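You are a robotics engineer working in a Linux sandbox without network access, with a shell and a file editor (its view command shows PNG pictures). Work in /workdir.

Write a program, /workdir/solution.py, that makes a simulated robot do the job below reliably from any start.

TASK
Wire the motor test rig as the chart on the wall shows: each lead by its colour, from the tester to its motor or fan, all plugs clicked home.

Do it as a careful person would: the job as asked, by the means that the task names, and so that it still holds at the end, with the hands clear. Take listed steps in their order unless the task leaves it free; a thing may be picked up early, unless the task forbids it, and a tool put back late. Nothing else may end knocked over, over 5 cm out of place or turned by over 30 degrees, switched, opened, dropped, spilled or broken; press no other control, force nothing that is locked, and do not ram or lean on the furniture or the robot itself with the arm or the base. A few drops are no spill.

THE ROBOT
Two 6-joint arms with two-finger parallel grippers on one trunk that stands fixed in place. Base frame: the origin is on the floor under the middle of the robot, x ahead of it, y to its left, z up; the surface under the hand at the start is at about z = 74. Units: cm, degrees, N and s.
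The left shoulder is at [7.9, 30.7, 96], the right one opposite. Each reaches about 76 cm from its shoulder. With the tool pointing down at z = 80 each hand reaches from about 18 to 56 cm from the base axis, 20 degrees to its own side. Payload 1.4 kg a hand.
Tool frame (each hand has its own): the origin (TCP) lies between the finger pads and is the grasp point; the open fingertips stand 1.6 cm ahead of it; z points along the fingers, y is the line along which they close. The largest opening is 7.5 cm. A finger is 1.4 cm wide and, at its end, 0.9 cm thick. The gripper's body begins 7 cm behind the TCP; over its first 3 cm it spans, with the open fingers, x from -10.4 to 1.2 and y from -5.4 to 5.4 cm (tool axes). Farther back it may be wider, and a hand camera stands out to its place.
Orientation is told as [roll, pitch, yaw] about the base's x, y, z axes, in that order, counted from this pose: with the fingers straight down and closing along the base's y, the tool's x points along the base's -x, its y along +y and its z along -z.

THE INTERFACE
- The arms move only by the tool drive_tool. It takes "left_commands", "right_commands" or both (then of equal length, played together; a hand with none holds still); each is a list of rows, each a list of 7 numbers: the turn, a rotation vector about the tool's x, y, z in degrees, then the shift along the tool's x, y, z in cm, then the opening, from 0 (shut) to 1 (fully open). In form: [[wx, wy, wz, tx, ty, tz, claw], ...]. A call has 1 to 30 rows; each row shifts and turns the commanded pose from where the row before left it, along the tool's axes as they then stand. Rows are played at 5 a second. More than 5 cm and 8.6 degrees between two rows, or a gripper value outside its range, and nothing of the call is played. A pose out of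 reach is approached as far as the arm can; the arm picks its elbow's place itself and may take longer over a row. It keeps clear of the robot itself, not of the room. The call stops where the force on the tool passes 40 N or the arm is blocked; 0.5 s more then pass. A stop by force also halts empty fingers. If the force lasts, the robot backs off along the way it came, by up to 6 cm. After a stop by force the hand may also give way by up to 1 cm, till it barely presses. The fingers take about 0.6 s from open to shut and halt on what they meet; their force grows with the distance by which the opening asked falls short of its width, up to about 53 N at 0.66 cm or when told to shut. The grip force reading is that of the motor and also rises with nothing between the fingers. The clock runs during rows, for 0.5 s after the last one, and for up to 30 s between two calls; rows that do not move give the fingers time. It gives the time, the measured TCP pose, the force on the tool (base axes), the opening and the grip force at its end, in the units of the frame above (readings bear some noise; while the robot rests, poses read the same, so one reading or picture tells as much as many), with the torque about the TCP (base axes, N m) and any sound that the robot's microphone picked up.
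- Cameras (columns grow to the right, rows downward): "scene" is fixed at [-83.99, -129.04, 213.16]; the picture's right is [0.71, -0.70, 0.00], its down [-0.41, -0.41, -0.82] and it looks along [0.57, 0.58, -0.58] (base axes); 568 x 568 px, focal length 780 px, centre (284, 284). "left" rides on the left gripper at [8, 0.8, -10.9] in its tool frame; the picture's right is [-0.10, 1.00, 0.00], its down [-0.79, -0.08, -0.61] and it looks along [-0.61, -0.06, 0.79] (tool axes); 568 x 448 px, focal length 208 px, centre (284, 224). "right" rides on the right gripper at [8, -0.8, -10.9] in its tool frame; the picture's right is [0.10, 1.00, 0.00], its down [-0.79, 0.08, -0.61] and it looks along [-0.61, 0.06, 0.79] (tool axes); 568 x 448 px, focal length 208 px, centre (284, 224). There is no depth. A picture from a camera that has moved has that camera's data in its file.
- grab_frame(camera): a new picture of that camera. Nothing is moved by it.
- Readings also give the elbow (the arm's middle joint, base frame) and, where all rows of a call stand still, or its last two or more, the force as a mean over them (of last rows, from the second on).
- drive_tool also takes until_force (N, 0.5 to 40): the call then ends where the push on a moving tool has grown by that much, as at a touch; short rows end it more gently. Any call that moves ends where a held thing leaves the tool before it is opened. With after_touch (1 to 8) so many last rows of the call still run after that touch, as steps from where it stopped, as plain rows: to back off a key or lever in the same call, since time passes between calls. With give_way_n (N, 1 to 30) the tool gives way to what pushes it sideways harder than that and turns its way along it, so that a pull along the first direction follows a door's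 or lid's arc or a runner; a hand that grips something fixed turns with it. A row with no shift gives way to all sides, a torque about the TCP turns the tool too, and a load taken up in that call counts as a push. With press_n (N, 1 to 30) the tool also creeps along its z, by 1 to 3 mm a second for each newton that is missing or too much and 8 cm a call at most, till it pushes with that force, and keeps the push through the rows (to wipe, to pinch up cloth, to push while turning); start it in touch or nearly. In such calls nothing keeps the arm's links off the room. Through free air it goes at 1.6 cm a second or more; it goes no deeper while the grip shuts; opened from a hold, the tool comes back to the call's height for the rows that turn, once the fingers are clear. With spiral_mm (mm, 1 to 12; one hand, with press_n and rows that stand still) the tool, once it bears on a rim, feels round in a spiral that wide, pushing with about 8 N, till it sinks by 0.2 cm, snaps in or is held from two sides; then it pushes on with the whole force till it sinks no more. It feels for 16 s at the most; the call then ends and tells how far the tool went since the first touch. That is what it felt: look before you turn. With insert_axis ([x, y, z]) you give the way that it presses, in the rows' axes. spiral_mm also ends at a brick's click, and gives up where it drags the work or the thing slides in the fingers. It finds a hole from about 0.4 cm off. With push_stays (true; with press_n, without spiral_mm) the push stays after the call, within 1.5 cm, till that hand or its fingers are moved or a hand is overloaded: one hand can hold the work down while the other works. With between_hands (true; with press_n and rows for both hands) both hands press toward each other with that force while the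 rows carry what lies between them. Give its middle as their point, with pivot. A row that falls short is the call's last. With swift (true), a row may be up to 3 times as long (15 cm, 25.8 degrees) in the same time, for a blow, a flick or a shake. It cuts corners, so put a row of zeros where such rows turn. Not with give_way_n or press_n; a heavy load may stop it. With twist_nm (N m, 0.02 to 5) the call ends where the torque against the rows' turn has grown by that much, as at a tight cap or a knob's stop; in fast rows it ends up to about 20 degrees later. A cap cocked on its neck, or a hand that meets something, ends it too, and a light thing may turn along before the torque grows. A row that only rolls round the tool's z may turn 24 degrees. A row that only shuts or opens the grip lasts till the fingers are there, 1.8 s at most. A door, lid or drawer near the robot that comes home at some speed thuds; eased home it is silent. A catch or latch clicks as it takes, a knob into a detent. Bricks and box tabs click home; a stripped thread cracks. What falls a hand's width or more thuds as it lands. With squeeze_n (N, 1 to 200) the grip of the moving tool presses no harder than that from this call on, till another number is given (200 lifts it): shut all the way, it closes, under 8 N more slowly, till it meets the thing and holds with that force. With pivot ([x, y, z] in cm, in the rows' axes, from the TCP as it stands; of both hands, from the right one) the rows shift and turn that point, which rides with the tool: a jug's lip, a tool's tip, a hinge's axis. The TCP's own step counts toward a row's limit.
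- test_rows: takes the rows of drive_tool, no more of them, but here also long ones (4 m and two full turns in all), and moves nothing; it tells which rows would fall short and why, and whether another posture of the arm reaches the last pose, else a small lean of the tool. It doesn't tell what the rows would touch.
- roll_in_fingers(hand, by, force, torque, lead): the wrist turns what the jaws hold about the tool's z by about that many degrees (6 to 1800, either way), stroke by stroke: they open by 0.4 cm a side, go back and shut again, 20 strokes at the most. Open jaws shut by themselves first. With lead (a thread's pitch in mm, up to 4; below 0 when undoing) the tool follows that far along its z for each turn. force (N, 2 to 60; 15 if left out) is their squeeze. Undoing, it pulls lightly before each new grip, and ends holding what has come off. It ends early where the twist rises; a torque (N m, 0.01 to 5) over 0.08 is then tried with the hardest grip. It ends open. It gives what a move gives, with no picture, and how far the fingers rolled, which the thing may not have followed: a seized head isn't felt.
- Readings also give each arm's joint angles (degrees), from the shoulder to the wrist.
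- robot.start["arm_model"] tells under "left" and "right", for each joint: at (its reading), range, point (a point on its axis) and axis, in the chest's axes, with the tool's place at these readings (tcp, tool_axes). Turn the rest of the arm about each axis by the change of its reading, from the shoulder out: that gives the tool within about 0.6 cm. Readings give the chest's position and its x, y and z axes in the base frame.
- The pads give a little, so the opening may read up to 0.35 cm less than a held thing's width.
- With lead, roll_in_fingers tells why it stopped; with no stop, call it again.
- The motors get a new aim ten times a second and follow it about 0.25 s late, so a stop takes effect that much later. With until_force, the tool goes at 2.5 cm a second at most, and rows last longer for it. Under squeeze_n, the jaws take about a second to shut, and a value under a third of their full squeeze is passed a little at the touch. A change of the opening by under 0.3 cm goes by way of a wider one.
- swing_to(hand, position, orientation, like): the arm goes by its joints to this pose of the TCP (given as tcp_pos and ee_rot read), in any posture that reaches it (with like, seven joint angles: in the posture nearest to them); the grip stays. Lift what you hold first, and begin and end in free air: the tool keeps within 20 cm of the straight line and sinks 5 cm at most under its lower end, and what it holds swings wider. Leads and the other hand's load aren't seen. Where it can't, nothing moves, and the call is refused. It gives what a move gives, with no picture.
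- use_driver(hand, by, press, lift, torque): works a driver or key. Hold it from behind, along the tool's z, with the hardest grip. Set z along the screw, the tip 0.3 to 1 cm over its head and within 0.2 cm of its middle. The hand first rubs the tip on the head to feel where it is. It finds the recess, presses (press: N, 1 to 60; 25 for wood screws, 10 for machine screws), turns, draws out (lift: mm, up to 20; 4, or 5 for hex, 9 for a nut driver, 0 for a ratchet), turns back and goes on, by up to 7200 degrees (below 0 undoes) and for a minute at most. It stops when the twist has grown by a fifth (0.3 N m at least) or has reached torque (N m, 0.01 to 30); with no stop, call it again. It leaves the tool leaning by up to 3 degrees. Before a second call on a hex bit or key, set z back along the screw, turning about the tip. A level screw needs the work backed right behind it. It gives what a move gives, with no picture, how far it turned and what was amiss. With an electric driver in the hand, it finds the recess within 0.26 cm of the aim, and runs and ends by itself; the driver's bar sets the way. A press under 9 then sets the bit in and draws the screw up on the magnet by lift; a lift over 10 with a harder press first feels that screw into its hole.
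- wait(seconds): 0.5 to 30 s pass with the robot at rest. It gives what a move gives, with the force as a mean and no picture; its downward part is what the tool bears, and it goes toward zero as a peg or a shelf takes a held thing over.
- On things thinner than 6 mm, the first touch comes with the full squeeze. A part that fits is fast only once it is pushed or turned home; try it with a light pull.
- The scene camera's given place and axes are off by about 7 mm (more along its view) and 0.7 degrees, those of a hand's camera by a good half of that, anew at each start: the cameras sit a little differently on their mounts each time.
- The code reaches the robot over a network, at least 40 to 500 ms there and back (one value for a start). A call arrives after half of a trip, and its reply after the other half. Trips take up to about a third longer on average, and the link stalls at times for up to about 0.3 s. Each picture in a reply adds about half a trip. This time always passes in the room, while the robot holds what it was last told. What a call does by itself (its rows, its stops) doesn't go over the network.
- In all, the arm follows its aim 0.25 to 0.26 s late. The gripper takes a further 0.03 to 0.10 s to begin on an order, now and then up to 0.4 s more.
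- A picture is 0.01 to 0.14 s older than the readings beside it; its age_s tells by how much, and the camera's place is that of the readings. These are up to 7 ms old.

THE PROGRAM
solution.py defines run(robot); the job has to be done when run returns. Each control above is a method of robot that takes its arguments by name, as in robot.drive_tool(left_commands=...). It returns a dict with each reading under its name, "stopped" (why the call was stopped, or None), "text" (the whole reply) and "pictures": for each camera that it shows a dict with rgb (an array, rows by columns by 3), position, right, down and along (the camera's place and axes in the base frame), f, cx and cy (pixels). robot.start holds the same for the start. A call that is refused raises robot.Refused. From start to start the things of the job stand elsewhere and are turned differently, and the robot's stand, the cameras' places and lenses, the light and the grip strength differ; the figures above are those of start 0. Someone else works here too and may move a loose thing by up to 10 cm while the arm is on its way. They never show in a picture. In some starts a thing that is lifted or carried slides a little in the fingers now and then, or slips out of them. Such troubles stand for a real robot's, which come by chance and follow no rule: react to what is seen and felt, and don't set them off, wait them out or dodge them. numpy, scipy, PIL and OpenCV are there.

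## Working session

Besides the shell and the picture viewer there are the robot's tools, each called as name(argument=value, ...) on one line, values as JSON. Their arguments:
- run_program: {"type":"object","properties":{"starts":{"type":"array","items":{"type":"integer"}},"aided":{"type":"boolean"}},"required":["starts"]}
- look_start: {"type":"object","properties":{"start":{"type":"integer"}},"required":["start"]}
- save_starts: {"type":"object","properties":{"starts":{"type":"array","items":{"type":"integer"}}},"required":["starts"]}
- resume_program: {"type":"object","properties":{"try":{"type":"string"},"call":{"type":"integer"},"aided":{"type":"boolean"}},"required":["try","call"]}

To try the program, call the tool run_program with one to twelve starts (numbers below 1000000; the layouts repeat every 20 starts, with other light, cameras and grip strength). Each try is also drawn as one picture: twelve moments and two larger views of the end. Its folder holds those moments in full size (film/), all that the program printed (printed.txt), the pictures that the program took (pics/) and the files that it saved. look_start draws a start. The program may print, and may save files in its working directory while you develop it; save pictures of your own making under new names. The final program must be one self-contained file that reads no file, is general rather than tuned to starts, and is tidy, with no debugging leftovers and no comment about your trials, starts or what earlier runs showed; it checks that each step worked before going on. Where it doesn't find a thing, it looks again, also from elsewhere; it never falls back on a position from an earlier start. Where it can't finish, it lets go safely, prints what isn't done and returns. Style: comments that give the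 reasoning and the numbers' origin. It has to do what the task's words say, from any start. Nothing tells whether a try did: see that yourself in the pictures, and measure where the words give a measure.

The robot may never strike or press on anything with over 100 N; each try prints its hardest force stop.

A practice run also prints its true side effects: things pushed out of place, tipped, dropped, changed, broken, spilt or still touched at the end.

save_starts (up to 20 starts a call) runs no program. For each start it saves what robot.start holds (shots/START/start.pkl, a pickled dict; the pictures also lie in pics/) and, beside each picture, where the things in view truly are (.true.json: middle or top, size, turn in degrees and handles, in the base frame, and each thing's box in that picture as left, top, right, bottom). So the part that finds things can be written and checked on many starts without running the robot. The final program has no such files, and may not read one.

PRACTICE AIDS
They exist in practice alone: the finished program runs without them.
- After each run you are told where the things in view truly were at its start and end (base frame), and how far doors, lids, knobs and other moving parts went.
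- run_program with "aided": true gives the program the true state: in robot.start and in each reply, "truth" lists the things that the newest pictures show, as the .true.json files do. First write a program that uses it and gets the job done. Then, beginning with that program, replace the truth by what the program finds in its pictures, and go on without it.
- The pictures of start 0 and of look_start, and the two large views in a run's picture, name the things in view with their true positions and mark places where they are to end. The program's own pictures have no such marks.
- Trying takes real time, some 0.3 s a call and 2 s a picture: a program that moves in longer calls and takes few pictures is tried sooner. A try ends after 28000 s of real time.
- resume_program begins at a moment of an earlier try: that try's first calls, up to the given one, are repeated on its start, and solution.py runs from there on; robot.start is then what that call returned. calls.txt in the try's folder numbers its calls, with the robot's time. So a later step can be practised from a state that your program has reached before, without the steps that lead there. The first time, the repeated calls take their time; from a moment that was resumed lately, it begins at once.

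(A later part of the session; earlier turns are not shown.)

```bash
cd /workdir && ls && cat mk.sh && wc -l src/*.py && cat src/c_job.py
```

```text
ba0.py
ba1.py
ba2.py
ba3.py
c1.py
c10.py
c2.py
c3.py
c4.py
c4b.py
c5.py
c6.py
c7.py
c8.py
c9.py
cal1.pkl
det.py
dv.py
edg.py
exp1.py
exp2.py
exp3.py
exp4.py
exp5.py
k1.py
ld.py
lib0.py
mk.sh
mont.py
montage.py
p1.py
pics
plugs4.pkl
r1.py
reg4.pkl
rigm.py
runs
shots
solution.py
src
src_v1
start0
sv.py
t1.py
t2.py
t3.py
t4.py
top.py
true4.pkl
view
z1.py
#!/bin/bash
cd /workdir
if [ "$1" = final ]; then cat src/a_vision.py src/b_arm.py src/c_job.py > solution.py; else cat src/a_vision.py src/b_arm.py src/c_job.py src/dev.py $1 > solution.py; fi
python3 -m pyflakes solution.py 2>/dev/null; python3 -c "import solution"
  726 src/a_vision.py
  263 src/b_arm.py
  642 src/c_job.py
   93 src/dev.py
 1724 total


# --------------------------------------------------------------------------
# How the hand holds a plug
# --------------------------------------------------------------------------

# The corners (tool x, z) with which a finger touches things: its straight back edge, its tip,
# then the steps of its sloping edge. The first step stands 3.3 cm out.
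FINGER_CORNERS = np.array([(0.55, 0, -3.0), (0.45, 0, 1.68), (-0.8, 0, 1.55), (-3.3, 0, 0.55), (-5.2, 0, -1.6),
                           (-7.1, 0, -3.7)])
FINGER_EDGE = np.vstack([np.linspace(a, b, 15) for a, b in zip(FINGER_CORNERS, FINGER_CORNERS[1:4])])
# So a plug only gets home if it is held at its rear by fingers that lean toward the socket.
# At 50 degrees that step is 2.55 cm ahead of the TCP and stays 0.35 cm behind the body's
# front; a few degrees more would bring the camera down onto the leads on the mat.
PLUGGING_LEAN, PLUGGING_BACK = 50.0, 1.8
LOW, HIGH = 0.2, 0.5   # fingertips over the mat: on a clear mat, and clearing a cable
READY = 2.7            # opening round a plug; it fits between the tester's plugs, 3.7 cm apart
HOVER = 6.0            # over the grasp: the fingertips clear plugs that are in their sockets


def hold(lean, back, gap):
    """The tool's pose in the frame of a lying plug: leaning toward its nose, the TCP `back`
    behind its middle and the fingers' lowest point `gap` over its underside."""
    T = pose((-back, 0, 0), pitch=-lean) @ DOWN
    return shifted(T, (0, 0, gap - BODY[2] / 2 - apply(T, FINGER_CORNERS)[:, 2].min()))


def hand_points():
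    """Points on the outside of the ready hand, with its camera, in the tool frame."""
    fingers = [corner + (0, y, 0) for corner in FINGER_CORNERS for y in np.linspace(-1, 1, 3) * (2.5 - corner[2] / 4)]
    palm = itertools.product(np.linspace(-10.4, 1.2, 4), np.linspace(-5.4, 5.4, 4), (-7, -10))
    camera = itertools.product((6.8, 9.2), (-2, 2), (-9.7, -12.1))
    return np.array([*fingers, *palm, *camera])


HAND_POINTS = hand_points()


def meets_rig(tool, filled):
    """Whether the hand would touch the rig (its board reaches from y = -32.5 to 27, the
    motors' pulleys to z = 6.5, the fan to 8.8) or a plug in its socket; with 4 mm to spare."""
    x, y, z = apply(tool, HAND_POINTS).T
    top = np.where(abs(y - SOCKETS["load", "FAN"][0]) < 3.5, 8.8, np.where(x > 1, 6.5, RIG_TOP))
    hit = (x > -0.4) & (y > -33) & (y < 27.5) & (z < top + 0.4)
    for socket in filled:
        hit |= (x > -BODY[0] - BOOT - 0.4) & (abs(y - SOCKETS[socket][0]) < 1.2) & (z < 1)
    return hit.any()


def grid(T, xs, ys, zs):
    return apply(T, np.stack(np.meshgrid(*(np.arange(low, high + 0.01, 0.2) for low, high in (xs, ys, zs))),
                             -1).reshape(-1, 3))


def at_socket(socket, gap, height=0.0):
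    """A plug's pose with its tip `gap` before a socket."""
    return pose((-TIP - gap, SOCKETS[socket][0], height))


class Grasp(namedtuple("Grasp", "arm plug lean back turn")):
    """A way to take a lying plug; with `turn` = 180 the hand faces its tail."""

    @classmethod
    def for_plugging(cls, arm, plug):
        return cls(arm, plug, PLUGGING_LEAN, PLUGGING_BACK, 0)

    @classmethod
    def from_above(cls, arm, plug, lean, turn=0, ahead=0.0):
        pad = apply(hold(lean, 0, 0), (-0.15, 0, 1.15))[0]  # the middle of the part that grips
        return cls(arm, plug, lean, pad - ahead, turn)

    def tool(self, T, gap=HIGH):
        return level(T) @ pose(yaw=self.turn) @ hold(self.lean, self.back, gap)

    def footprint(self, height, ys=(-2.2, -1.8, -1.4, -1.1, 1.1, 1.4, 1.8, 2.2)):
        """Where the fingers come within `height` of the mat as they go down and close."""
        points = apply(self.tool(self.plug.T, LOW), np.vstack([FINGER_EDGE + (0, y, 0) for y in ys]))
        return points[points[:, 2] < points[:, 2].min() - LOW + height]

    def cable_beside(self, bench):
        return bench.taken(self.footprint(CABLE + 0.3)) > 0.03

    def hindrance(self, bench, raised):
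        """A cost for what lies in the fingers' way: little for a cable on the mat, which they can
        clear; much for a plug, and for a cable that they would trap and carry off. The leads
        of the `raised` colours hang from sockets."""
        others = [colour for colour in COLOURS if colour != self.plug.colour]
        T, low = level(self.plug.T), self.footprint(BODY[2] + 0.1)
        beside = [apply(inv(plug.T), low) for plug in bench.plugs if plug is not self.plug]
        return (0.3 * self.cable_beside(bench)
                + 4 * any(((abs(p[:, 0] - 0.1) < 1.8) & (abs(p[:, 1]) < 0.85)).any() for p in beside)
                + 4 * ramp(bench.taken(grid(T, (-0.8, 0.8), (-0.4, 0.4), (0, 0)), others), 0.05, 0.2)
                + 3 * ramp(bench.hanging(grid(T, (-1.5, 2.0), (-1.8, 1.8), (0.7, 2.7)), set(raised) & set(others)),
                           0.01, 0.06))


# --------------------------------------------------------------------------
# The order of work
# --------------------------------------------------------------------------

SPAN = 32    # between a lead's plugs, before the one drags the other (the lead is 38 cm long)
BULGE = 3    # a plugged lead's loop covers the mat this far beyond its sockets
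APART = 5.2  # between the plugs of a lead that is laid aside: room for a finger
MAT_Y = (-41, 37)

# A lead as the plan sees it: the y range of its loose plugs and of its sockets, whether one end
# is in already, whether it has to be laid better first, and a cost for starting with it now.
Lead = namedtuple("Lead", "lying lane begun awkward delay")


def overlap(a, b, margin=0.0):
    return a[0] < b[1] + margin and b[0] < a[1] + margin


def first_move(leads, done, stacked):
    """(colour, None) to plug a lead in, or (colour, y) to lay it aside there.

    A plugged lead lies over whatever is loose in front of its sockets, and such a plug can
    hardly be got out without pulling on it. So this searches for the cheapest way in which each
    lead finds its lane clear, counted in plugs moved. `done`: the lanes of finished leads."""
    lanes = [lead.lane for lead in leads.values()] + done
    edges = [(lane[1] + BULGE + 3.5, lane[0] - BULGE - 3.5) for lane in lanes]
    slots = sorted({round(y) for pair in edges for y in pair} | {round(np.max(edges) + APART + 4)})
    tick = itertools.count()
    queue, settled = [(0, 0, {colour: lead.lying for colour, lead in leads.items()}, None)], set()
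    while True:
        cost, _, lying, first = heapq.heappop(queue)
        if not lying:
            return first
        if tuple(lying.items()) in settled:
            continue
        settled.add(tuple(lying.items()))
        untouched = {colour for colour in lying if lying[colour] is leads[colour].lying}
        looped = done + [lead.lane for colour, lead in leads.items() if colour not in lying]
        for colour, here in lying.items():
            lead, rest = leads[colour], {other: there for other, there in lying.items() if other != colour}
            lift = (colour in untouched) * sum(2.5 * ((upper, colour) in stacked) for upper in untouched)
            lift += 0 if first else lead.delay

            def carrying(ys):
                way = (min(here[0], *ys), max(here[1], *ys))
                reach = min(max(abs(y - here[0]), abs(y - here[1])) for y in ys)
                return 0.3 * sum(overlap(way, there) for there in rest.values()) + max(0, reach - SPAN) / 4

            moves = [(None, rest, carrying(lead.lane) + 2 * (lead.awkward and colour in untouched)
                      + 6 * sum(overlap(lead.lane, there, BULGE) for there in rest.values()))]
            for y in slots if colour in untouched and not lead.begun else ():
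                slot = (y - APART / 2, y + APART / 2)
                if not any(overlap(slot, there, 3.5) for there in rest.values()):
                    moves.append((y, {**lying, colour: slot},
                                  2 + abs(y - np.mean(here)) / 30 + carrying([max(slot, key=lambda end: abs(end - here[0]))])
                                  + 1.5 * (slot[0] < MAT_Y[0] or slot[1] > MAT_Y[1])
                                  + any(overlap(slot, lane, BULGE) for lane in looped)))
            for y, after, extra in moves:
                heapq.heappush(queue, (cost + lift + extra, next(tick), after, first or (colour, y)))


# --------------------------------------------------------------------------
# The job
# --------------------------------------------------------------------------

# Poses in the base frame for the left arm; the right arm's are their mirror images.
PARKED = (27, 46, 100, 0)  # x, y, z and lean
FIRST_LOOKS = ((34, 2, 95, 35), (33, 10, 95, 35), (34, -5, 95, 35), (33, 18, 95, 35))
LOOKOUTS = ((32, 16, 91, 5), (35, 1, 90, 10), (32, 31, 91, 0), (40, 22, 90, 0), (40, 6, 90, 0), (28, 12, 94, -12),
            (28, 28, 94, -12))
ROBOT_FRONT = 19.0  # below z = 88 the robot's own frame reaches this far
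PATIENCE = 14       # setbacks after which a lead is given up


class Job:
    def __init__(self, robot):
        self.estimate = Estimate()
        self.arms = [Arm(robot, side, self.estimate) for side in ("left", "right")]
        self.active = None
        self.chart = {}                                  # channel: colour
        self.filled = set()                              # sockets with their plug clicked home
        self.loose = {colour: [] for colour in COLOURS}  # plugs as last seen
        self.bench = None
        self.held = None                                 # (colour, pose in the tool frame)
        self.setbacks = Counter()
        self.failed = []                                 # grasps that didn't work

    def sockets(self, colour):
        return [socket for socket in SOCKETS if self.chart[socket[1]] == colour]

    def open_sockets(self, colour):
        return [socket for socket in self.sockets(colour) if socket not in self.filled]

    def other_end(self, plug):
        """Where the other end of this plug's lead is; the plug's own place if that isn't known."""
        ends = ([at_socket(socket, 0)[:3, 3] for socket in self.sockets(plug.colour) if socket in self.filled]
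                + [other.place for other in self.loose[plug.colour] if other is not plug])
        return (ends or [plug.place])[0]

    # ---- moving about and looking

    def station(self, arm, place):
        x, y, z, lean = place
        return arm.go_read(pose((x, y * arm.outward, z), pitch=-lean) @ DOWN, step=4.0, turn=8.0)

    def rise(self, arm):
        """Straight up, till the hand is over the rig and the leads."""
        if arm.tool[2, 3] < RIG_TOP:
            arm.go(shifted(arm.tool, (-0.5, 0, RIG_TOP + 2 - arm.tool[2, 3])))

    def use(self, arm):
        """Makes this the working arm; the other waits at its side."""
        if arm is self.active:
            return
        other = self.arms[1 - arm.index]
        self.rise(other)
        self.station(other, PARKED)
        self.active = arm
        for place in ((32, 14, 96, 10), (30, 28, 92, 0), (34, 4, 90, 0)):
            if not arm.calibrated:
                arm.claw = 1.0
                self.station(arm, place)
                arm.calibrate()

    def begin(self):
        """Finds the rig and reads the chart."""
        guesses = [(dx, 0, 0, yaw) for yaw in (0, -8, 8) for dx in (0, -4, 4)]
        found = False
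        for arm, place in itertools.product(self.arms[::-1], FIRST_LOOKS):
            self.use(arm)
            self.station(arm, place)
            view = arm.look(starts=guesses[:1] if found else guesses)
            found |= view.located
            self.chart = (read_chart(view) if view.located else None) or {}
            if self.chart:
                return
        raise Setback("the chart couldn't be read" if found else "the rig wasn't found")

    def survey(self, colours, most):
        """Looks from up to `most` places, till all loose plugs of these leads are seen from near."""
        expected = {colour: [plug.place for plug in self.loose[colour]] for colour in colours}
        lookouts, views = list(itertools.product(self.arms, LOOKOUTS)), []
        self.loose.update({colour: [] for colour in colours})

        def wanted(colour):
            good = [plug for plug in self.loose[colour]
                    if plug.score > 0.2 and min(abs(view.eye[1] - plug.place[1]) for view in views) < 17]
            return len(good) < len(self.open_sockets(colour))

        def effort(lookout):
            arm, place = lookout
            y = apply(inv(self.estimate.rig), (place[0], place[1] * arm.outward, 0))[1]
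            off = [abs(y - last[1]) for colour in filter(wanted, colours)
                   for last in [plug.place for plug in self.loose[colour]] or expected[colour]]
            again = sum(max(0, 14 - abs(view.eye[1] - y)) for view in views)
            return 2.5 * LOOKOUTS.index(place) + np.mean(off or [0]) + again + 6 * (arm is not self.active)

        while len(views) < most and any(map(wanted, colours)):
            arm, place = min(lookouts, key=effort)
            lookouts.remove((arm, place))
            self.use(arm)
            self.rise(arm)
            arm.claw = 1.0
            self.station(arm, place)
            views.append(arm.look(self.filled))
            for colour in filter(wanted, colours):
                plugs = [plug for plug in self.loose[colour] + self.find(views[-1], colour) if plug.score > 0.1]
                self.loose[colour] = distinct(plugs, 2.5)[:len(self.open_sockets(colour))]
        self.bench = Bench(views, sum(self.loose.values(), []))

    def find(self, view, colour, *where):
        """The loose plugs of a lead in a view; one that is in its socket isn't taken for them."""
        seated = [at_socket(socket, -NOSE[0]) for socket in self.filled]
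        return [plug for plug in find_plugs(view, colour, *where)
                if not any(PLUG_ROOM.hides(apply(inv(T), [plug.place]), apply(inv(T), view.eye))[0] for T in seated)]

    # ---- choosing

    def blocked(self, tool):
        """Whether the hand would touch the rig or the robot's own frame."""
        x, _, z = apply(self.estimate.rig @ tool, HAND_POINTS).T
        return meets_rig(tool, self.filled) or ((x < ROBOT_FRONT) & (z < 88)).any()
< truncated lines 340-414 >
...lg.norm(plug.place - place) - 6) / 5 if plug else 1)
            cost += 15 * self.bench.taken(grid(T, (-1, 2), (-1.6, 1.6), (0, 0)), others)
            for arm, lean in itertools.product(self.arms, (30, 10, -10)):
                grasp = Grasp.from_above(arm, Plug(colour, shifted(T, (0, 0, LYING_Z - place[2])), 0), lean)
                pull = next((pull * away for pull in (7, 5, 3)
                             if not self.blocked(shifted(grasp.tool(grasp.plug.T), pull * away))), None)
                if pull is not None:
                    yield cost + self.grasp_cost(grasp) + (7 - np.linalg.norm(pull)) / 5, grasp, self.tug, pull

    def landing(self, arm, aim, anchor):
        """Poses for the held plug over a clear spot near y = `aim`, the best first: facing the
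        rig, where it can be taken for plugging."""
        colour, held = self.held
        here = arm.tool @ held
        others = [other for other in COLOURS if other != colour]
        raised = {self.chart[socket[1]] for socket in self.filled}
        plugs = [plug.place for plug in self.bench.plugs if plug in self.loose[plug.colour]]
        spots = []
        for x, y in itertools.product(np.arange(-4, -21, -1.6), np.arange(MAT_Y[0] + 2, MAT_Y[1] + 7, 1.3)):
            room = grid(pose((x, y, LYING_Z)), (-3, 1.6), (-2.4, 2.4), (0, 0))
            cost = (abs(y - aim) / 4 + abs(x + 8) / 8 + 10 * self.bench.taken(room, others)
                    + 0.5 * (not self.bench.seen[self.bench.cells(room)].all())
                    + sum(4 * ramp(np.hypot((x - px) / 1.5, y - py), 4.5, 2.5) for px, py, _ in plugs)
                    + max(0, np.hypot(x - anchor[0], y - anchor[1]) - SPAN + 3)
                    + sum(x > -11 and abs(y - SOCKETS[socket][0]) < 4 for socket in self.filled))
            spots += [(cost + abs(yaw) / 60, pose((x, y, LYING_Z), yaw=yaw))
                      for yaw in (0, 30, -30, 60, -60, 100, -100, 140, -140) if cost < 12]
        spots = sorted(((cost + 2 * (not self.pluggable(Plug(colour, T, 0))), T) for cost, T in spots),
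                       key=lambda spot: spot[0])
        # A plug on its side tips over beyond 37 degrees. It is tried to both sides in turn, as the
        # cable's twist may work against one.
        on_side = Plug(colour, here, 0).on_side
        roll = (55 if len(self.failed) % 2 else -55) * on_side
        for _, T in spots:
            T = shifted(T, (0, 0, 0.25 + 0.9 * on_side)) @ pose(roll=roll) @ inv(level(here)) @ here
            tool = T @ inv(held)
            lowest = apply(tool, HAND_POINTS)[:, 2].min()
            if not self.blocked(tool) and arm.strain(tool) < 1:
                yield shifted(T, (0, 0, max(0, MAT_Z + 0.3 - lowest)))

    # ---- handling

    def pick(self, grasp):
        """Takes the plug, steering by the hand's camera, and lifts it clear."""
        arm, plug = grasp.arm, grasp.plug
        gap = HIGH if grasp.cable_beside(self.bench) or grasp.lean != PLUGGING_LEAN else LOW
        arm.claw = (READY + 0.6) / OPENING
        above = shifted(grasp.tool(plug.T), (0, 0, HOVER))
        self.failed.append(grasp)
        if not arm.go(shifted(above, (0, 0, 3)), above):
            raise Setback("the hand didn't get over the plug")
        view = arm.look(self.filled)
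        there = self.find(view, plug.colour, plug.place, 2.0)
        seen = min(there, key=lambda other: np.linalg.norm(other.place - plug.place), default=None)
        if not seen or seen.on_side != plug.on_side or abs(wrap(heading(seen.T) - heading(plug.T))) > 25:
            seen = plug
        seen = follow_plug(view, seen, [0.4, 0.4, 0.4, 6, 6, 6])
        if not seen or seen.score < 0.45:
            raise Setback("the plug isn't where it was")
        for height in (1.6, 0, 0, 0):
            arm.claw = READY / OPENING
            if not arm.nudge(shifted(grasp.tool(seen.T, gap), (0, 0, height))):
                raise Setback("the hand didn't get down to the plug")
            # Down at the mat, a cable may hide the plug from the camera; the last sight then holds.
            again = follow_plug(arm.look(self.filled), seen, [0.2, 0.2, 0.2, 2, 1, 3])
            seen = again or seen
            off = (arm.tool - grasp.tool(seen.T, gap))[:3, 3] @ level(seen.T)[:3, :3]
            if (abs(off) < (0.17, 0.35, 0.17)).all():
                break
        if off[2] > 0.4:
            raise Setback("the fingers rest on something")
        # The pads put the plug in their middle and square to them; it keeps its height and its dip,
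        # which counts only beyond the few degrees that a picture can tell.
        held = inv(arm.tool) @ level(seen.T) @ pose(pitch=dip(seen.T) * (abs(dip(seen.T)) > 5))
        held[1, 3] = 0
        square = inv(hold(grasp.lean, 0, 0)) @ pose(yaw=grasp.turn)
        held[:3, :3] = (square @ pose(pitch=dip(square.T @ held)) @ pose(roll=90 * seen.on_side))[:3, :3]
        arm.grip(0)
        # The pads give, so the opening reads 0.1 to 0.2 cm less than the body's width.
        if not -0.33 < arm.width - BODY[2 if seen.on_side else 1] < 0.05:
            raise Setback("the fingers didn't close on the plug alone")
        self.held = plug.colour, held
        self.loose[plug.colour].remove(plug)
        self.carry(arm, [shifted(arm.tool @ held, (-0.5, 0, HOVER))])

    def carry(self, arm, way, step=2.5):
        """Moves the held plug through these poses."""
        width = arm.width
        through = arm.go(*(T @ inv(self.held[1]) for T in way), step=step)
        if arm.width < width - 0.3:
            self.held = None
            raise Setback("the plug slipped out")
        if not through:
            raise Setback("the hand was stopped on its way")

    def arc(self, arm, anchor, *ending):
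        """A way for the held plug to the poses `ending`, or None. It goes in a high arc over the
        lead's other end, which keeps the cable in the air: else it would plough through the
        other leads. It stays in front of the rig, where a plug that slips out can be got back."""
        start, end = arm.tool @ self.held[1], shifted(ending[0], (0, 0, max(0, 2.5 - ending[0][2, 3])))
        turn, travel = to_step(inv(start) @ end)[3:], np.linalg.norm(end[:3, 3] - start[:3, 3])
        for radius in (SPAN - 5, SPAN - 14, 0):
            way = []
            for t in np.linspace(0, 1, 5):
                T = start @ from_step(np.r_[0, 0, 0, turn * t])
                x, y, z = start[:3, 3] * (1 - t) + end[:3, 3] * t
                x = np.clip(x, -12, -8) if radius else x
                height = np.sqrt(max(0, radius ** 2 - (x - anchor[0]) ** 2 - (y - anchor[1]) ** 2))
                T[:3, 3] = x, y, max(z, anchor[2] + min(height, HOVER + travel))
                way.append(T)
            way += [shifted(end, (way[-1][0, 3] - end[0, 3], 0, 2)), end, *ending]
            if arm.can_go(*(T @ inv(self.held[1]) for T in way)):
                return way
        return None

    def lay_down(self, arm, aim, anchor):
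        """Lays the held plug on the mat near y = `aim`. Tells whether there was a way."""
        colour = self.held[0]
        for T in itertools.islice(self.landing(arm, aim, anchor), 0, 40, 2):
            way = self.arc(arm, anchor, T)
            if way:
                self.carry(arm, way[:-1] + [shifted(T, (0, 0, 1.5))])
                arm.look(self.filled, self.held[1])
                arm.nudge(T @ inv(self.held[1]))
                self.loose[colour].append(Plug(colour, T, 0))
                self.release(arm)
                return True
        return False

    def release(self, arm):
        self.held = None
        if arm.claw < READY / OPENING - 0.1:
            arm.grip(READY - 0.3)
        self.rise(arm)

    def let_go(self, arm):
        """Frees the hand after a setback: a plug is laid on a clear spot, or else set down here."""
        try:
            if self.held and self.lay_down(arm, arm.tool[1, 3], arm.tool[:3, 3]):
                return
        except Setback:
            pass
        if self.held:
            tool = shifted(arm.tool, (min(0, -7 - arm.tool[0, 3]), 0, 0))
            arm.go(tool, shifted(tool, (0, 0, MAT_Z + 1.2 - apply(tool, HAND_POINTS)[:, 2].min())), until_force=15)
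        self.release(arm)

    def shift(self, grasp, aim):
        anchor = self.other_end(grasp.plug)
        self.pick(grasp)
        if not self.lay_down(grasp.arm, aim, anchor):
            raise Setback("there is no better place for the plug")

    def tug(self, grasp, pull):
        """Pinches the cable on the mat and draws it along itself; its plug follows, lying flat."""
        arm, tool = grasp.arm, grasp.tool(grasp.plug.T, 0)
        self.failed.append(grasp)
        arm.claw = 2.2 / OPENING
        arm.go(shifted(tool, (0, 0, HOVER + 3)), shifted(tool, (0, 0, 2.5)))
        arm.look(self.filled)
        arm.nudge(shifted(tool, (0, 0, -0.25)), until_force=12)  # just onto the mat
        arm.grip(0)
        if not 0.08 < arm.width < CABLE + 0.1:
            raise Setback("the fingers didn't close on the cable alone")
        arm.go(shifted(tool, (0, 0, 1)), shifted(tool, pull + (0, 0, 1)), step=1.5)
        self.release(arm)

    def check_hold(self, arm, taken):
        """Looks at the rig and at the plug in the hand, which may have slid since it was taken."""
        view = arm.look(self.filled, taken)
        tool = view.cam @ inv(arm.mount)
        fits = [(*fit_plug(view, tool @ taken, [0.06, 0.1, 0.2 + abs(z), 1, 0.5, 1], (0, 0, z, 0, 0, 0)), z)
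                for z in (0, -0.3, -0.6, 0.3)]
        T, _, _ = max(fits, key=lambda fit: fit[1] - 0.15 * abs(fit[2]))
        self.held = self.held[0], inv(tool) @ T

    def plug_in(self, grasp, socket):
        arm, anchor = grasp.arm, self.other_end(grasp.plug)
        self.pick(grasp)
        taken = self.held[1]
        # The plug comes down close to the rig, where no neighbour's cable can cross before it.
        way = self.arc(arm, anchor, at_socket(socket, 2.2, 2.0))
        if not way:
            raise Setback("the arm can't get to the socket")
        self.carry(arm, way)
        for aim in (0.0, -0.25):
            for gap in (1.2, 0.7, 0.3):
                self.check_hold(arm, taken)
                arm.nudge(at_socket(socket, gap, aim) @ inv(self.held[1]))
            # The mouth leads the plug in from about 3 mm off and the latch takes about 15 N.
            if arm.press(21, spiral_mm=4):
                self.filled.add(socket)
                return self.release(arm)
            self.carry(arm, [shifted(arm.tool @ self.held[1], (-1.8, 0, 0))], step=1.0)
        raise Setback("the plug didn't click home")

    def work_on(self, colour, slot):
        """One step for this lead, by the cheapest way that the arm can go. Tells whether there
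        was anything to do."""
        plugs = [plug for plug in self.loose[colour] if slot is None or abs(plug.place[1] - slot) > APART - 1]
        if not self.open_sockets(colour) or (self.loose[colour] and not plugs):
            return False
        kinds = [self.ways_to_plug(colour) if slot is None else (), self.ways_to_shift(plugs, slot),
                 self.ways_to_tug(colour, plugs)]
        ways = []
        for kind, limit in zip(kinds, (2, 4.5, 20)):  # the next kind costs at least this
            ways = sorted(ways + list(kind), key=lambda way: way[0])
            for cost, grasp, action, goal in [way for way in ways if way[0] < limit][:30]:
                self.use(grasp.arm)
                # Tried 6 mm nearer to the robot, as the closer look may move the goal.
                tool = shifted(grasp.tool(grasp.plug.T), (-0.6, 0, 0))
                way = [shifted(tool, (0, 0, HOVER + 3)), tool, shifted(tool, (-0.5, 0, HOVER))]
                if action == self.plug_in:
                    way += [grasp.tool(at_socket(goal, 3.5, 2.5)), grasp.tool(at_socket(goal, -NOSE[0]))]
                if grasp.arm.can_go(*way):
                    action(grasp, goal)
                    if action != self.tug:
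                        self.failed.pop()
                    self.setbacks[colour] += 0.4 * (action != self.plug_in)
                    return True
            ways = [way for way in ways if way[0] >= limit]
        raise Setback("no plug is within reach" if plugs else "no loose plug is to be seen")

    # ---- checking

    def inspect(self):
        """Looks at all plugged sockets from above and notes those whose plug is out."""
        for arm in self.arms:
            arm.heard["pop"] = 0
        for y, arm in ((17, self.arms[0]), (0, None), (-20, self.arms[1])):
            sockets = [socket for socket in self.filled if abs(SOCKETS[socket][0] - y) < 8.5]
            if sockets:
                arm = arm or self.active
                self.use(arm)
                arm.claw = 1.0
                arm.go(pose((-3, y, 9), pitch=-20) @ DOWN)
                view = arm.look(self.filled)
                for socket in sockets:
                    if not self.seated(view, socket):
                        self.filled.remove(socket)

    def seated(self, view, socket):
        colour, home = self.chart[socket[1]], at_socket(socket, -NOSE[0])
        T, fit = max((fit_plug(view, home, [0.6, 0.1, 0.05, 1, 1, 2], (x, 0, 0, 0, 0, 0)) for x in (0, -0.5)),
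                     key=lambda result: result[1])
        return colour_share(view, colour, T) > 0.3

    def run(self):
        self.begin()
        while True:
            self.survey(COLOURS, 5)
            move = self.plan()
            if move is None:
                before = len(self.filled)
                self.inspect()
                if len(self.filled) == before:
                    return
                continue
            colour, slot = move
            try:
                if not self.loose[colour]:
                    self.survey([colour], 10)
                if not self.work_on(colour, slot):
                    raise Setback("it lies there already")
                while self.setbacks[colour] < PATIENCE and not any(arm.heard["pop"] for arm in self.arms):
                    self.survey([colour], 6)
                    if not self.work_on(colour, slot):
                        break
            except Setback as setback:
                print(f"{colour} lead: {setback}")
                self.setbacks[colour] += 1
                self.let_go(self.active)
            if any(arm.heard["pop"] for arm in self.arms):
                self.inspect()

    def finish(self):
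        for arm in sorted(self.arms, key=lambda arm: arm is not self.active):
            self.let_go(arm)
            self.station(arm, PARKED)


def run(robot):
    job = Job(robot)
    try:
        job.run()
    except (Setback, robot.Refused) as reason:
        print(f"Stopped: {reason}")
    job.finish()
    left = [f"{end} {channel}" for end, channel in SOCKETS if (end, channel) not in job.filled]
    print("Not plugged in: " + ", ".join(left) if left else "All ten plugs are clicked home.")
```

```bash
cd /workdir && cat src/b_arm.py && cat src/dev.py
```

```text
# --------------------------------------------------------------------------
# The arms
# --------------------------------------------------------------------------


class Chain:
    """An arm's six joints, from robot.start["arm_model"]."""

    def __init__(self, model, chest):
        self.used = [k for k, axis in enumerate(model["axis"]) if any(axis)]
        self.at, self.limits, axes, self.points = (np.array(model[key], float)[self.used]
                                                   for key in ("at", "range", "axis", "point"))
        self.axes = axes / np.linalg.norm(axes, axis=1, keepdims=True)
        self.chest = chest
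        self.tool = pose(model["tcp"])
        self.tool[:3, :3] = Rotation.from_matrix(np.array(model["tool_axes"]).T).as_matrix()

    def forward(self, angles):
        """The tool's pose, and how it shifts and turns for a degree of each joint."""
        T, axes, points = self.chest, [], []
        for axis, point, turn in zip(self.axes, self.points, angles - self.at):
            axes.append(T[:3, :3] @ axis)
            points.append(apply(T, point))
            step = from_step(np.r_[0, 0, 0, axis * turn])
            step[:3, 3] = point - step[:3, :3] @ point
            T = T @ step
        T = T @ self.tool
        return T, np.hstack([np.radians(np.cross(axes, T[:3, 3] - np.array(points))), axes]).T

    def inverse(self, T, angles=None):
        """The joint angles that come closest to T, and the miss that is left. The search starts
        at `angles`, or in the usual posture: turned toward T, elbow up, wrist straight."""
        if angles is None:
            dx, dy, _ = T[:3, 3] - apply(self.chest, self.points[0])
            toward = np.degrees(np.arctan2(dy, dx))
            angles = np.array([toward, 30, 110, 20, 90, wrap(toward - heading(T @ pose(yaw=90)) + 90)])
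        for _ in range(30):
            now, J = self.forward(angles)
            miss = np.r_[T[:3, 3] - now[:3, 3], to_step(T @ inv(now))[3:]]
            if np.abs(miss).max() < 1e-5:
                break
            step = np.linalg.solve(J.T @ J + 1e-4 * np.eye(6), J.T @ miss)
            angles = angles + step * min(1, 15 / np.abs(step).max())
        return angles, np.linalg.norm(miss)


class Estimate:
    """A Kalman filter for what stands between the readings and the rig: the rig's place
    (x, y, z, yaw in the base frame) and, for each arm, the six joints' zero errors and a
    remainder at the tool (sag, play) that holds only near where it was seen."""

    RIG, RIG_SPREAD = (50.0, 0.0, 78.0, 0.0), (6.0, 6.0, 0.3, 8.0)  # just ahead, on the bench
    JOINT_SPREAD = (1.0, 1.5, 1.5, 3.0, 2.0, 3.0)  # adds up to the "2 to 6 degrees" at the tool
    LOCAL_SPREAD = np.array([0.15] * 3 + [0.35] * 3)
    LOCAL_RANGE = 25.0  # cm (or twice as many degrees) of travel in which the remainder changes

    def __init__(self):
        self.x = np.r_[self.RIG, np.zeros(24)]
        self.P = np.diag(np.r_[self.RIG_SPREAD, np.tile(np.r_[self.JOINT_SPREAD, self.LOCAL_SPREAD], 2)] ** 2)

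    @staticmethod
    def joints(arm):
        return slice(4 + 12 * arm.index, 10 + 12 * arm.index)

    @staticmethod
    def local(arm):
        return slice(10 + 12 * arm.index, 16 + 12 * arm.index)

    @property
    def rig(self):
        return pose(self.x[:3], yaw=self.x[3])

    def tool(self, arm, angles, x=None):
        """The true tool pose in the rig frame when the joints read `angles`."""
        x = self.x if x is None else x
        return (inv(pose(x[:3], yaw=x[3])) @ arm.chain.forward(angles + x[self.joints(arm)])[0]
                @ from_step(x[self.local(arm)]))

    def angles(self, arm, tool):
        """The joint readings at which the tool truly has this pose, and the miss."""
        angles, miss = arm.chain.inverse(self.rig @ tool @ inv(from_step(self.x[self.local(arm)])))
        return angles - self.x[self.joints(arm)], miss

    def forget(self, arm, travel):
        keep, part = np.exp(-travel / self.LOCAL_RANGE), self.local(arm)
        self.x[part] *= keep
        self.P[part] *= keep
        self.P[:, part] *= keep
        self.P[part, part] += np.diag(self.LOCAL_SPREAD ** 2) * (1 - keep ** 2)

    def learn(self, arm, angles, view, filled, starts):
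        """Locates the view and takes that in. Tells whether it worked."""
        expected = view.cam
        _, J = jacobian(lambda x: to_step(inv(expected) @ self.tool(arm, angles, x) @ arm.mount), self.x)
        spread = J @ self.P @ J.T
        doubt = np.sqrt(np.trace(spread[:3, :3])) + 0.4 * np.sqrt(np.trace(spread[3:, 3:]))  # cm at the rig
        best = None
        for start in starts:
            view.cam = expected
            result = locate(view, spread, float(np.clip(2 * doubt, 1.0, 7.0)), filled, J[:, :4] @ start)
            if result and (best is None or result[2] > best[2]):
                best = result
                if best[2] >= 10:
                    break
        view.located = best is not None and best[2] >= (6 if doubt > 2 else 3)
        view.cam = expected
        if view.located:
            step, left, _ = best
            view.cam = expected @ from_step(step)
            gain = self.P @ J.T @ np.linalg.inv(spread)
            change = gain @ step
            for _ in range(3):  # the first corrections are too large for one linear step
                change += gain @ (step - to_step(inv(expected) @ self.tool(arm, angles, self.x + change) @ arm.mount))
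            self.x = self.x + change
            self.P = self.P - gain @ (spread - left) @ gain.T
        return view.located


class Setback(Exception):
    """A step didn't work; the job goes on from a new look."""


class Arm:
    """One arm with its camera. Poses are true poses in the rig frame unless named "read"."""

    def __init__(self, robot, side, estimate):
        self.robot, self.side, self.estimate = robot, side, estimate
        self.index, self.outward = (0, 1) if side == "left" else (1, -1)
        start = robot.start
        chest = pose(start["chest position"])
        chest[:3, :3] = Rotation.from_matrix(np.array(start["chest axes"]).T).as_matrix()
        self.chain = Chain(start["arm_model"][side], chest)
        self.heard = Counter()
        self.take(start)
        self.command = self.seen_from = self.read
        self.claw = 1.0
        self.given_mount = self.mount = inv(self.read) @ self.camera_of(start["pictures"][side])
        self.calibrated = False

    @staticmethod
    def camera_of(picture):
        T = pose(picture["position"])
        T[:3, :3] = Rotation.from_matrix(np.array([picture[key] for key in ("right", "down", "along")]).T).as_matrix()
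        return T

    def listen(self, reply):
        """Counts a latch taking ("snap") and one being pulled open ("pop")."""
        self.heard.update(word for word in ("snap", "pop") if word in str(reply.get("heard")))
        return reply

    def take(self, reply):
        self.listen(reply)
        self.width = reply[self.side + "_width"]
        self.angles = np.array(reply[self.side + "_joint angles"], float)[self.chain.used]
        self.set_read(pose(reply[self.side + "_tcp_pos"], *reply[self.side + "_ee_rot"]) @ DOWN)

    def set_read(self, read):
        self.read = read
        self.angles, _ = self.chain.inverse(read, self.angles)  # finer than the joints' own readings

    @property
    def tool(self):
        return self.estimate.tool(self, self.angles)

    def read_for(self, tool):
        angles, miss = self.estimate.angles(self, tool)
        return self.chain.forward(angles)[0] if miss < 0.01 else self.estimate.rig @ tool

    def strain(self, *tools):
        """0 for poses well within reach, up to 1 near a joint's limit or with the arm
        stretched (where the hand can't be steered finely), and infinite beyond."""
        worst = 0
        for tool in tools:
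            angles, miss = self.estimate.angles(self, tool)
            room = np.minimum(angles - self.chain.limits[:, 0], self.chain.limits[:, 1] - angles)
            room[2] = min(room[2], angles[2] - 35)  # under 35 degrees the elbow is nearly straight
            if miss > 0.01 or room.min() < 3:
                return np.inf
            worst = max(worst, ramp(room.min(), 18, 3))
        return worst

    def rows(self, goals, step, turn):
        """Rows from the commanded pose along straight lines through these read poses."""
        rows, start = [], self.command
        for goal in goals:
            rotation, shift = to_step(inv(start) @ goal)[3:], goal[:3, 3] - start[:3, 3]
            count = int(max(1, np.ceil(np.linalg.norm(shift) / step), np.ceil(np.linalg.norm(rotation) / turn)))
            for _ in range(count):
                row = np.r_[shift / count @ start[:3, :3], rotation / count]
                rows.append([*row[3:].tolist(), *row[:3].tolist(), self.claw])
                start = start @ from_step(row)
        return rows

    def can_go(self, *goals):
        """Whether the arm gets through these poses without meeting the robot or a limit."""
        rows = self.rows([self.read_for(goal) for goal in goals], 30, 60)
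        reply = self.listen(self.robot.test_rows(**{self.side + "_commands": rows}))
        return "fall short" not in reply["text"]

    def drive(self, rows, **options):
        """Plays rows and keeps track of the commanded pose. Tells whether all went through."""
        for first in range(0, len(rows), 30):
            part = rows[first:first + 30]
            reply = self.robot.drive_tool(**{self.side + "_commands": part}, **options)
            self.take(reply)
            for row in part:
                self.command = self.command @ from_step(row[3:6] + row[:3])
            if reply["stopped"] or "out of reach" in reply["text"] or "measured one" in reply["text"]:
                self.command = self.read
                return False
        return True

    def go_read(self, *goals, step=3.0, turn=6.0, **options):
        return self.drive(self.rows(goals, step, turn), **options)

    def go(self, *goals, **options):
        return self.go_read(*map(self.read_for, goals), **options)

    def nudge(self, goal, **options):
        """Moves the command by what the tool is short of the goal, which makes up for friction."""
        return self.go_read(self.command @ inv(self.read) @ self.read_for(goal), step=1.0, **options)

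    def grip(self, opening):
        self.claw = opening / OPENING
        self.drive([[0, 0, 0, 0, 0, 0, self.claw]])

    def press(self, force, **options):
        """Presses toward the sockets. Tells whether a latch was heard."""
        before = self.heard["snap"]
        self.drive([[0, 0, 0, 0, 0, 0, self.claw]] * 8, press_n=force, insert_axis=self.tool[0, :3].tolist(), **options)
        self.command = self.read
        return self.heard["snap"] > before

    def picture(self):
        return self.listen(self.robot.grab_frame(camera=self.side))["pictures"][self.side]

    def calibrate(self):
        """Finds the camera's true mount from the fully open fingers."""
        self.take(self.robot.wait(seconds=0.5))
        picture = self.picture()
        self.given_mount = inv(self.read) @ self.camera_of(picture)
        mount = find_mount(View(picture, self.given_mount), -self.outward)
        self.calibrated = mount is not None
        self.mount = mount if self.calibrated else self.given_mount

    def look(self, filled=(), held=None, starts=((0, 0, 0, 0),)):
        """A new view, located by the rig's labels where they show."""
        picture = self.picture()
        self.set_read(self.camera_of(picture) @ inv(self.given_mount))
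        moved = to_step(inv(self.seen_from) @ self.read)
        self.estimate.forget(self, 0.5 + np.linalg.norm(moved[:3]) + np.linalg.norm(moved[3:]) / 2)
        self.seen_from = self.read
        tool = self.tool
        view = View(picture, tool @ self.mount)
        for side in (1, -1):
            view.cover(apply(tool, (np.array(FINGER_HULL) + (0, self.width / 2, 0)) * (1, side, 1)))
        view.cover(apply(tool, PALM_HULL))
        if held is not None:
            view.cover(apply(tool @ held, PLUG_CORNERS))
        self.estimate.learn(self, self.angles, view, filled, starts)
        return view


# ---- development only ----
import pickle, time, traceback
np.set_printoptions(suppress=True, linewidth=200, precision=2, legacy='1.25')
LOG = []
class Spy:
    def __init__(s, robot): s.r = robot; s.start = robot.start; s.Refused = robot.Refused; s.n = 0; s.truth = robot.start.get('truth'); s.t=0
    def __getattr__(s, name):
        f = getattr(s.r, name)
        def call(**kw):
            s.n += 1
            r = f(**kw)
            if r.get('truth') and name == 'grab_frame': s.truth = r['truth']
            s.t = r.get('t', s.t)
            extra = [l for l in r['text'].split('\n') if not l.startswith(('left_', 'right_', 'chest', 't:', 'taken', 'left joints allow', 'right joints allow', 'every row', ' stops so', 'stops so', 'force stops')) and 'stops so far' not in l[:30]]
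            if extra: print('   #%d' % s.n, 'TEST' * (name == 'test_rows'), ' | '.join(extra)[:110 if name == 'test_rows' else 330])
            LOG.append(dict(n=s.n, name=name, kw=kw, r={k: v for k, v in r.items() if k != 'pictures'}))
            return r
        return call
def show(T): return '%s %s' % (T[:3, 3].round(2), Rotation.from_matrix(T[:3, :3]).as_euler('xyz', degrees=True).round(1))
JOB = [None]
def tp(colour, near):
    job = JOB[0]; robot = job.arms[0].robot
    c = [(np.linalg.norm(apply(inv(job.estimate.rig), t['centre']) - near), t) for t in robot.truth or [] if t['name'] == colour + ' plug']
    if not c: return ''
    t = min(c, key=lambda a: a[0])[1]
    return 'TRUE %s yaw %.0f tilt %s' % (t['centre'], t['yaw'] + 90 - job.estimate.x[3], t.get('tilt'))
def fmt(a):
    if isinstance(a, Grasp): return '<%s %s lean %s back %.1f turn %s>' % (a.arm.side, fmt(a.plug), a.lean, a.back, a.turn)
    if isinstance(a, Plug): return '%s %s s%.2f' % (a.colour, show(a.T), a.score)
    if isinstance(a, Arm): return a.side
    if isinstance(a, View): return ''
    if isinstance(a, np.ndarray) and a.shape == (4, 4): return show(a)
    if isinstance(a, list): return '[%d]' % len(a) if a and isinstance(a[0], View) else '[' + ', '.join(map(fmt, a)) + ']'
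    return str(a)
def trace(cls, name, before=False, after=None):
    f = getattr(cls, name)
    def g(self, *a, **k):
        robot = JOB[0].arms[0].robot
        if before: print('#%d t%.0f %s' % (robot.n, robot.t, name), *map(fmt, a))
        r = f(self, *a, **k)
        if after: print('  #%d %s ->' % (robot.n, name), after(self, r, *a))
        return r
    setattr(cls, name, g)
_look = Arm.look
def look(self, *a, **k):
    before = self.tool
    v = _look(self, *a, **k)
    LOG[-1].update(side=self.side, cam=v.cam, tool=self.tool, mount=self.mount, width=self.width, x=self.estimate.x.copy(), located=v.located, filled=set(a[0]) if a else set(), held=a[1] if len(a) > 1 else None)
    d = to_step(inv(before) @ self.tool); R = before[:3, :3]
    if not v.located or np.abs(d[:3]).max() > .35: print('   #%d look %s %s tool' % (self.robot.n, self.side[0], 'ok' if v.located else 'NOT LOCATED'), show(self.tool @ DOWN), 'corr', R @ d[:3], (R @ d[3:]).round(1))
    return v
Arm.look = look
_follow = follow_plug
def follow_plug(view, plug, spread):
    r = _follow(view, plug, spread); a = JOB[0].active
    LOG[-1].update(prior=plug.T, colour=plug.colour, found=r and r.T)
    print('   #%d follow' % a.robot.n, fmt(r), r and 'share %.2f rel %s' % (colour_share(view, r.colour, r.T), apply(inv(level(r.T)), a.tool[:3, 3])), tp(plug.colour, plug.place))
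    return r
GR = hold(PLUGGING_LEAN, PLUGGING_BACK, LOW)
trace(Job, 'begin', after=lambda s, r: (s.chart, s.estimate.x[:4]))
def short(p): return '%s(%.0f,%.0f,%.0f%s s%.1f)' % (p.colour[0], *p.place[:2], heading(p.T), ' SIDE' * bool(p.on_side), p.score)
def surveyed(s, r, cs, most):
    b = s.bench; n = s.arms[0].robot.n
    if b.views:
        im = np.zeros(b.PLACES.shape[:2] + (3,), np.uint8); im[b.seen] = 50
        for c, col in zip(COLOURS, [(0, 0, 255), (0, 200, 0), (255, 60, 60), (0, 255, 255), (255, 255, 255)]):
            im[b.masks[c] > 0] = col
            for p in s.loose[c]: cv2.polylines(im, [np.array(b.cells(apply(p.T, [(-1.1, -.8, 0), (1.1, -.8, 0), (1.9, 0, 0), (1.1, .8, 0), (-1.1, .8, 0)]))[::-1], np.int32).T.copy()], True, col, 2)
        cv2.imwrite('map_%03d.png' % n, im[::-1, ::-1])
    return '%d views ' % len(b.views) + ' '.join(short(p) for c in cs for p in s.loose[c])
trace(Job, 'survey', after=surveyed)
trace(Job, 'plan', after=lambda s, r: (r, s.bench.stacked()))
trace(Job, 'plug_in', True); trace(Job, 'shift', True); trace(Job, 'tug', True, lambda s, r, g, p: g.arm.width); trace(Job, 'inspect', True)
trace(Job, 'pick', after=lambda s, r, g: 'held %s width %s' % (show(hold(g.lean, g.back, LOW) @ s.held[1]), g.arm.width))
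trace(Job, 'arc', after=lambda s, r, *a: r and 'top %.0f end %s' % (max(T[2, 3] for T in r), show(r[-1])))
trace(Job, 'check_hold', after=lambda s, r, a, h: 'held %s plug %s %s' % (show(GR @ s.held[1]), show(a.tool @ s.held[1]), tp(s.held[0], (a.tool @ s.held[1])[:3, 3])))
trace(Arm, 'press', after=lambda a, r, *_: '%s tip %s' % (r, JOB[0].held and apply(a.tool @ JOB[0].held[1], (TIP, 0, 0))))
def seat_info(s, r, view, socket):
    colour, home = s.chart[socket[1]], at_socket(socket, -NOSE[0])
    return socket, r, view.located, [(round(T[0, 3] - home[0, 3], 2), round(f, 2), round(float(colour_share(view, colour, T)), 2)) for T, f in (fit_plug(view, home, [0.6, 0.1, 0.05, 1, 1, 2], (x, 0, 0, 0, 0, 0)) for x in (0, -0.5))]
trace(Job, 'seated', after=seat_info)
trace(Arm, 'calibrate', after=lambda s, r: (s.calibrated, to_step(inv(s.given_mount) @ s.mount)))
_init = Job.__init__
def init(self, robot): JOB[0] = self; _init(self, robot)
Job.__init__ = init
_run = run
def run(robot):
    t = time.time()
    try: _run(Spy(robot))
    finally:
        pickle.dump(LOG, open('log.pkl', 'wb')); print('rig', JOB[0].estimate.x[:4], 'real %.0f cpu %.0f' % (time.time() - t, time.process_time()))
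```

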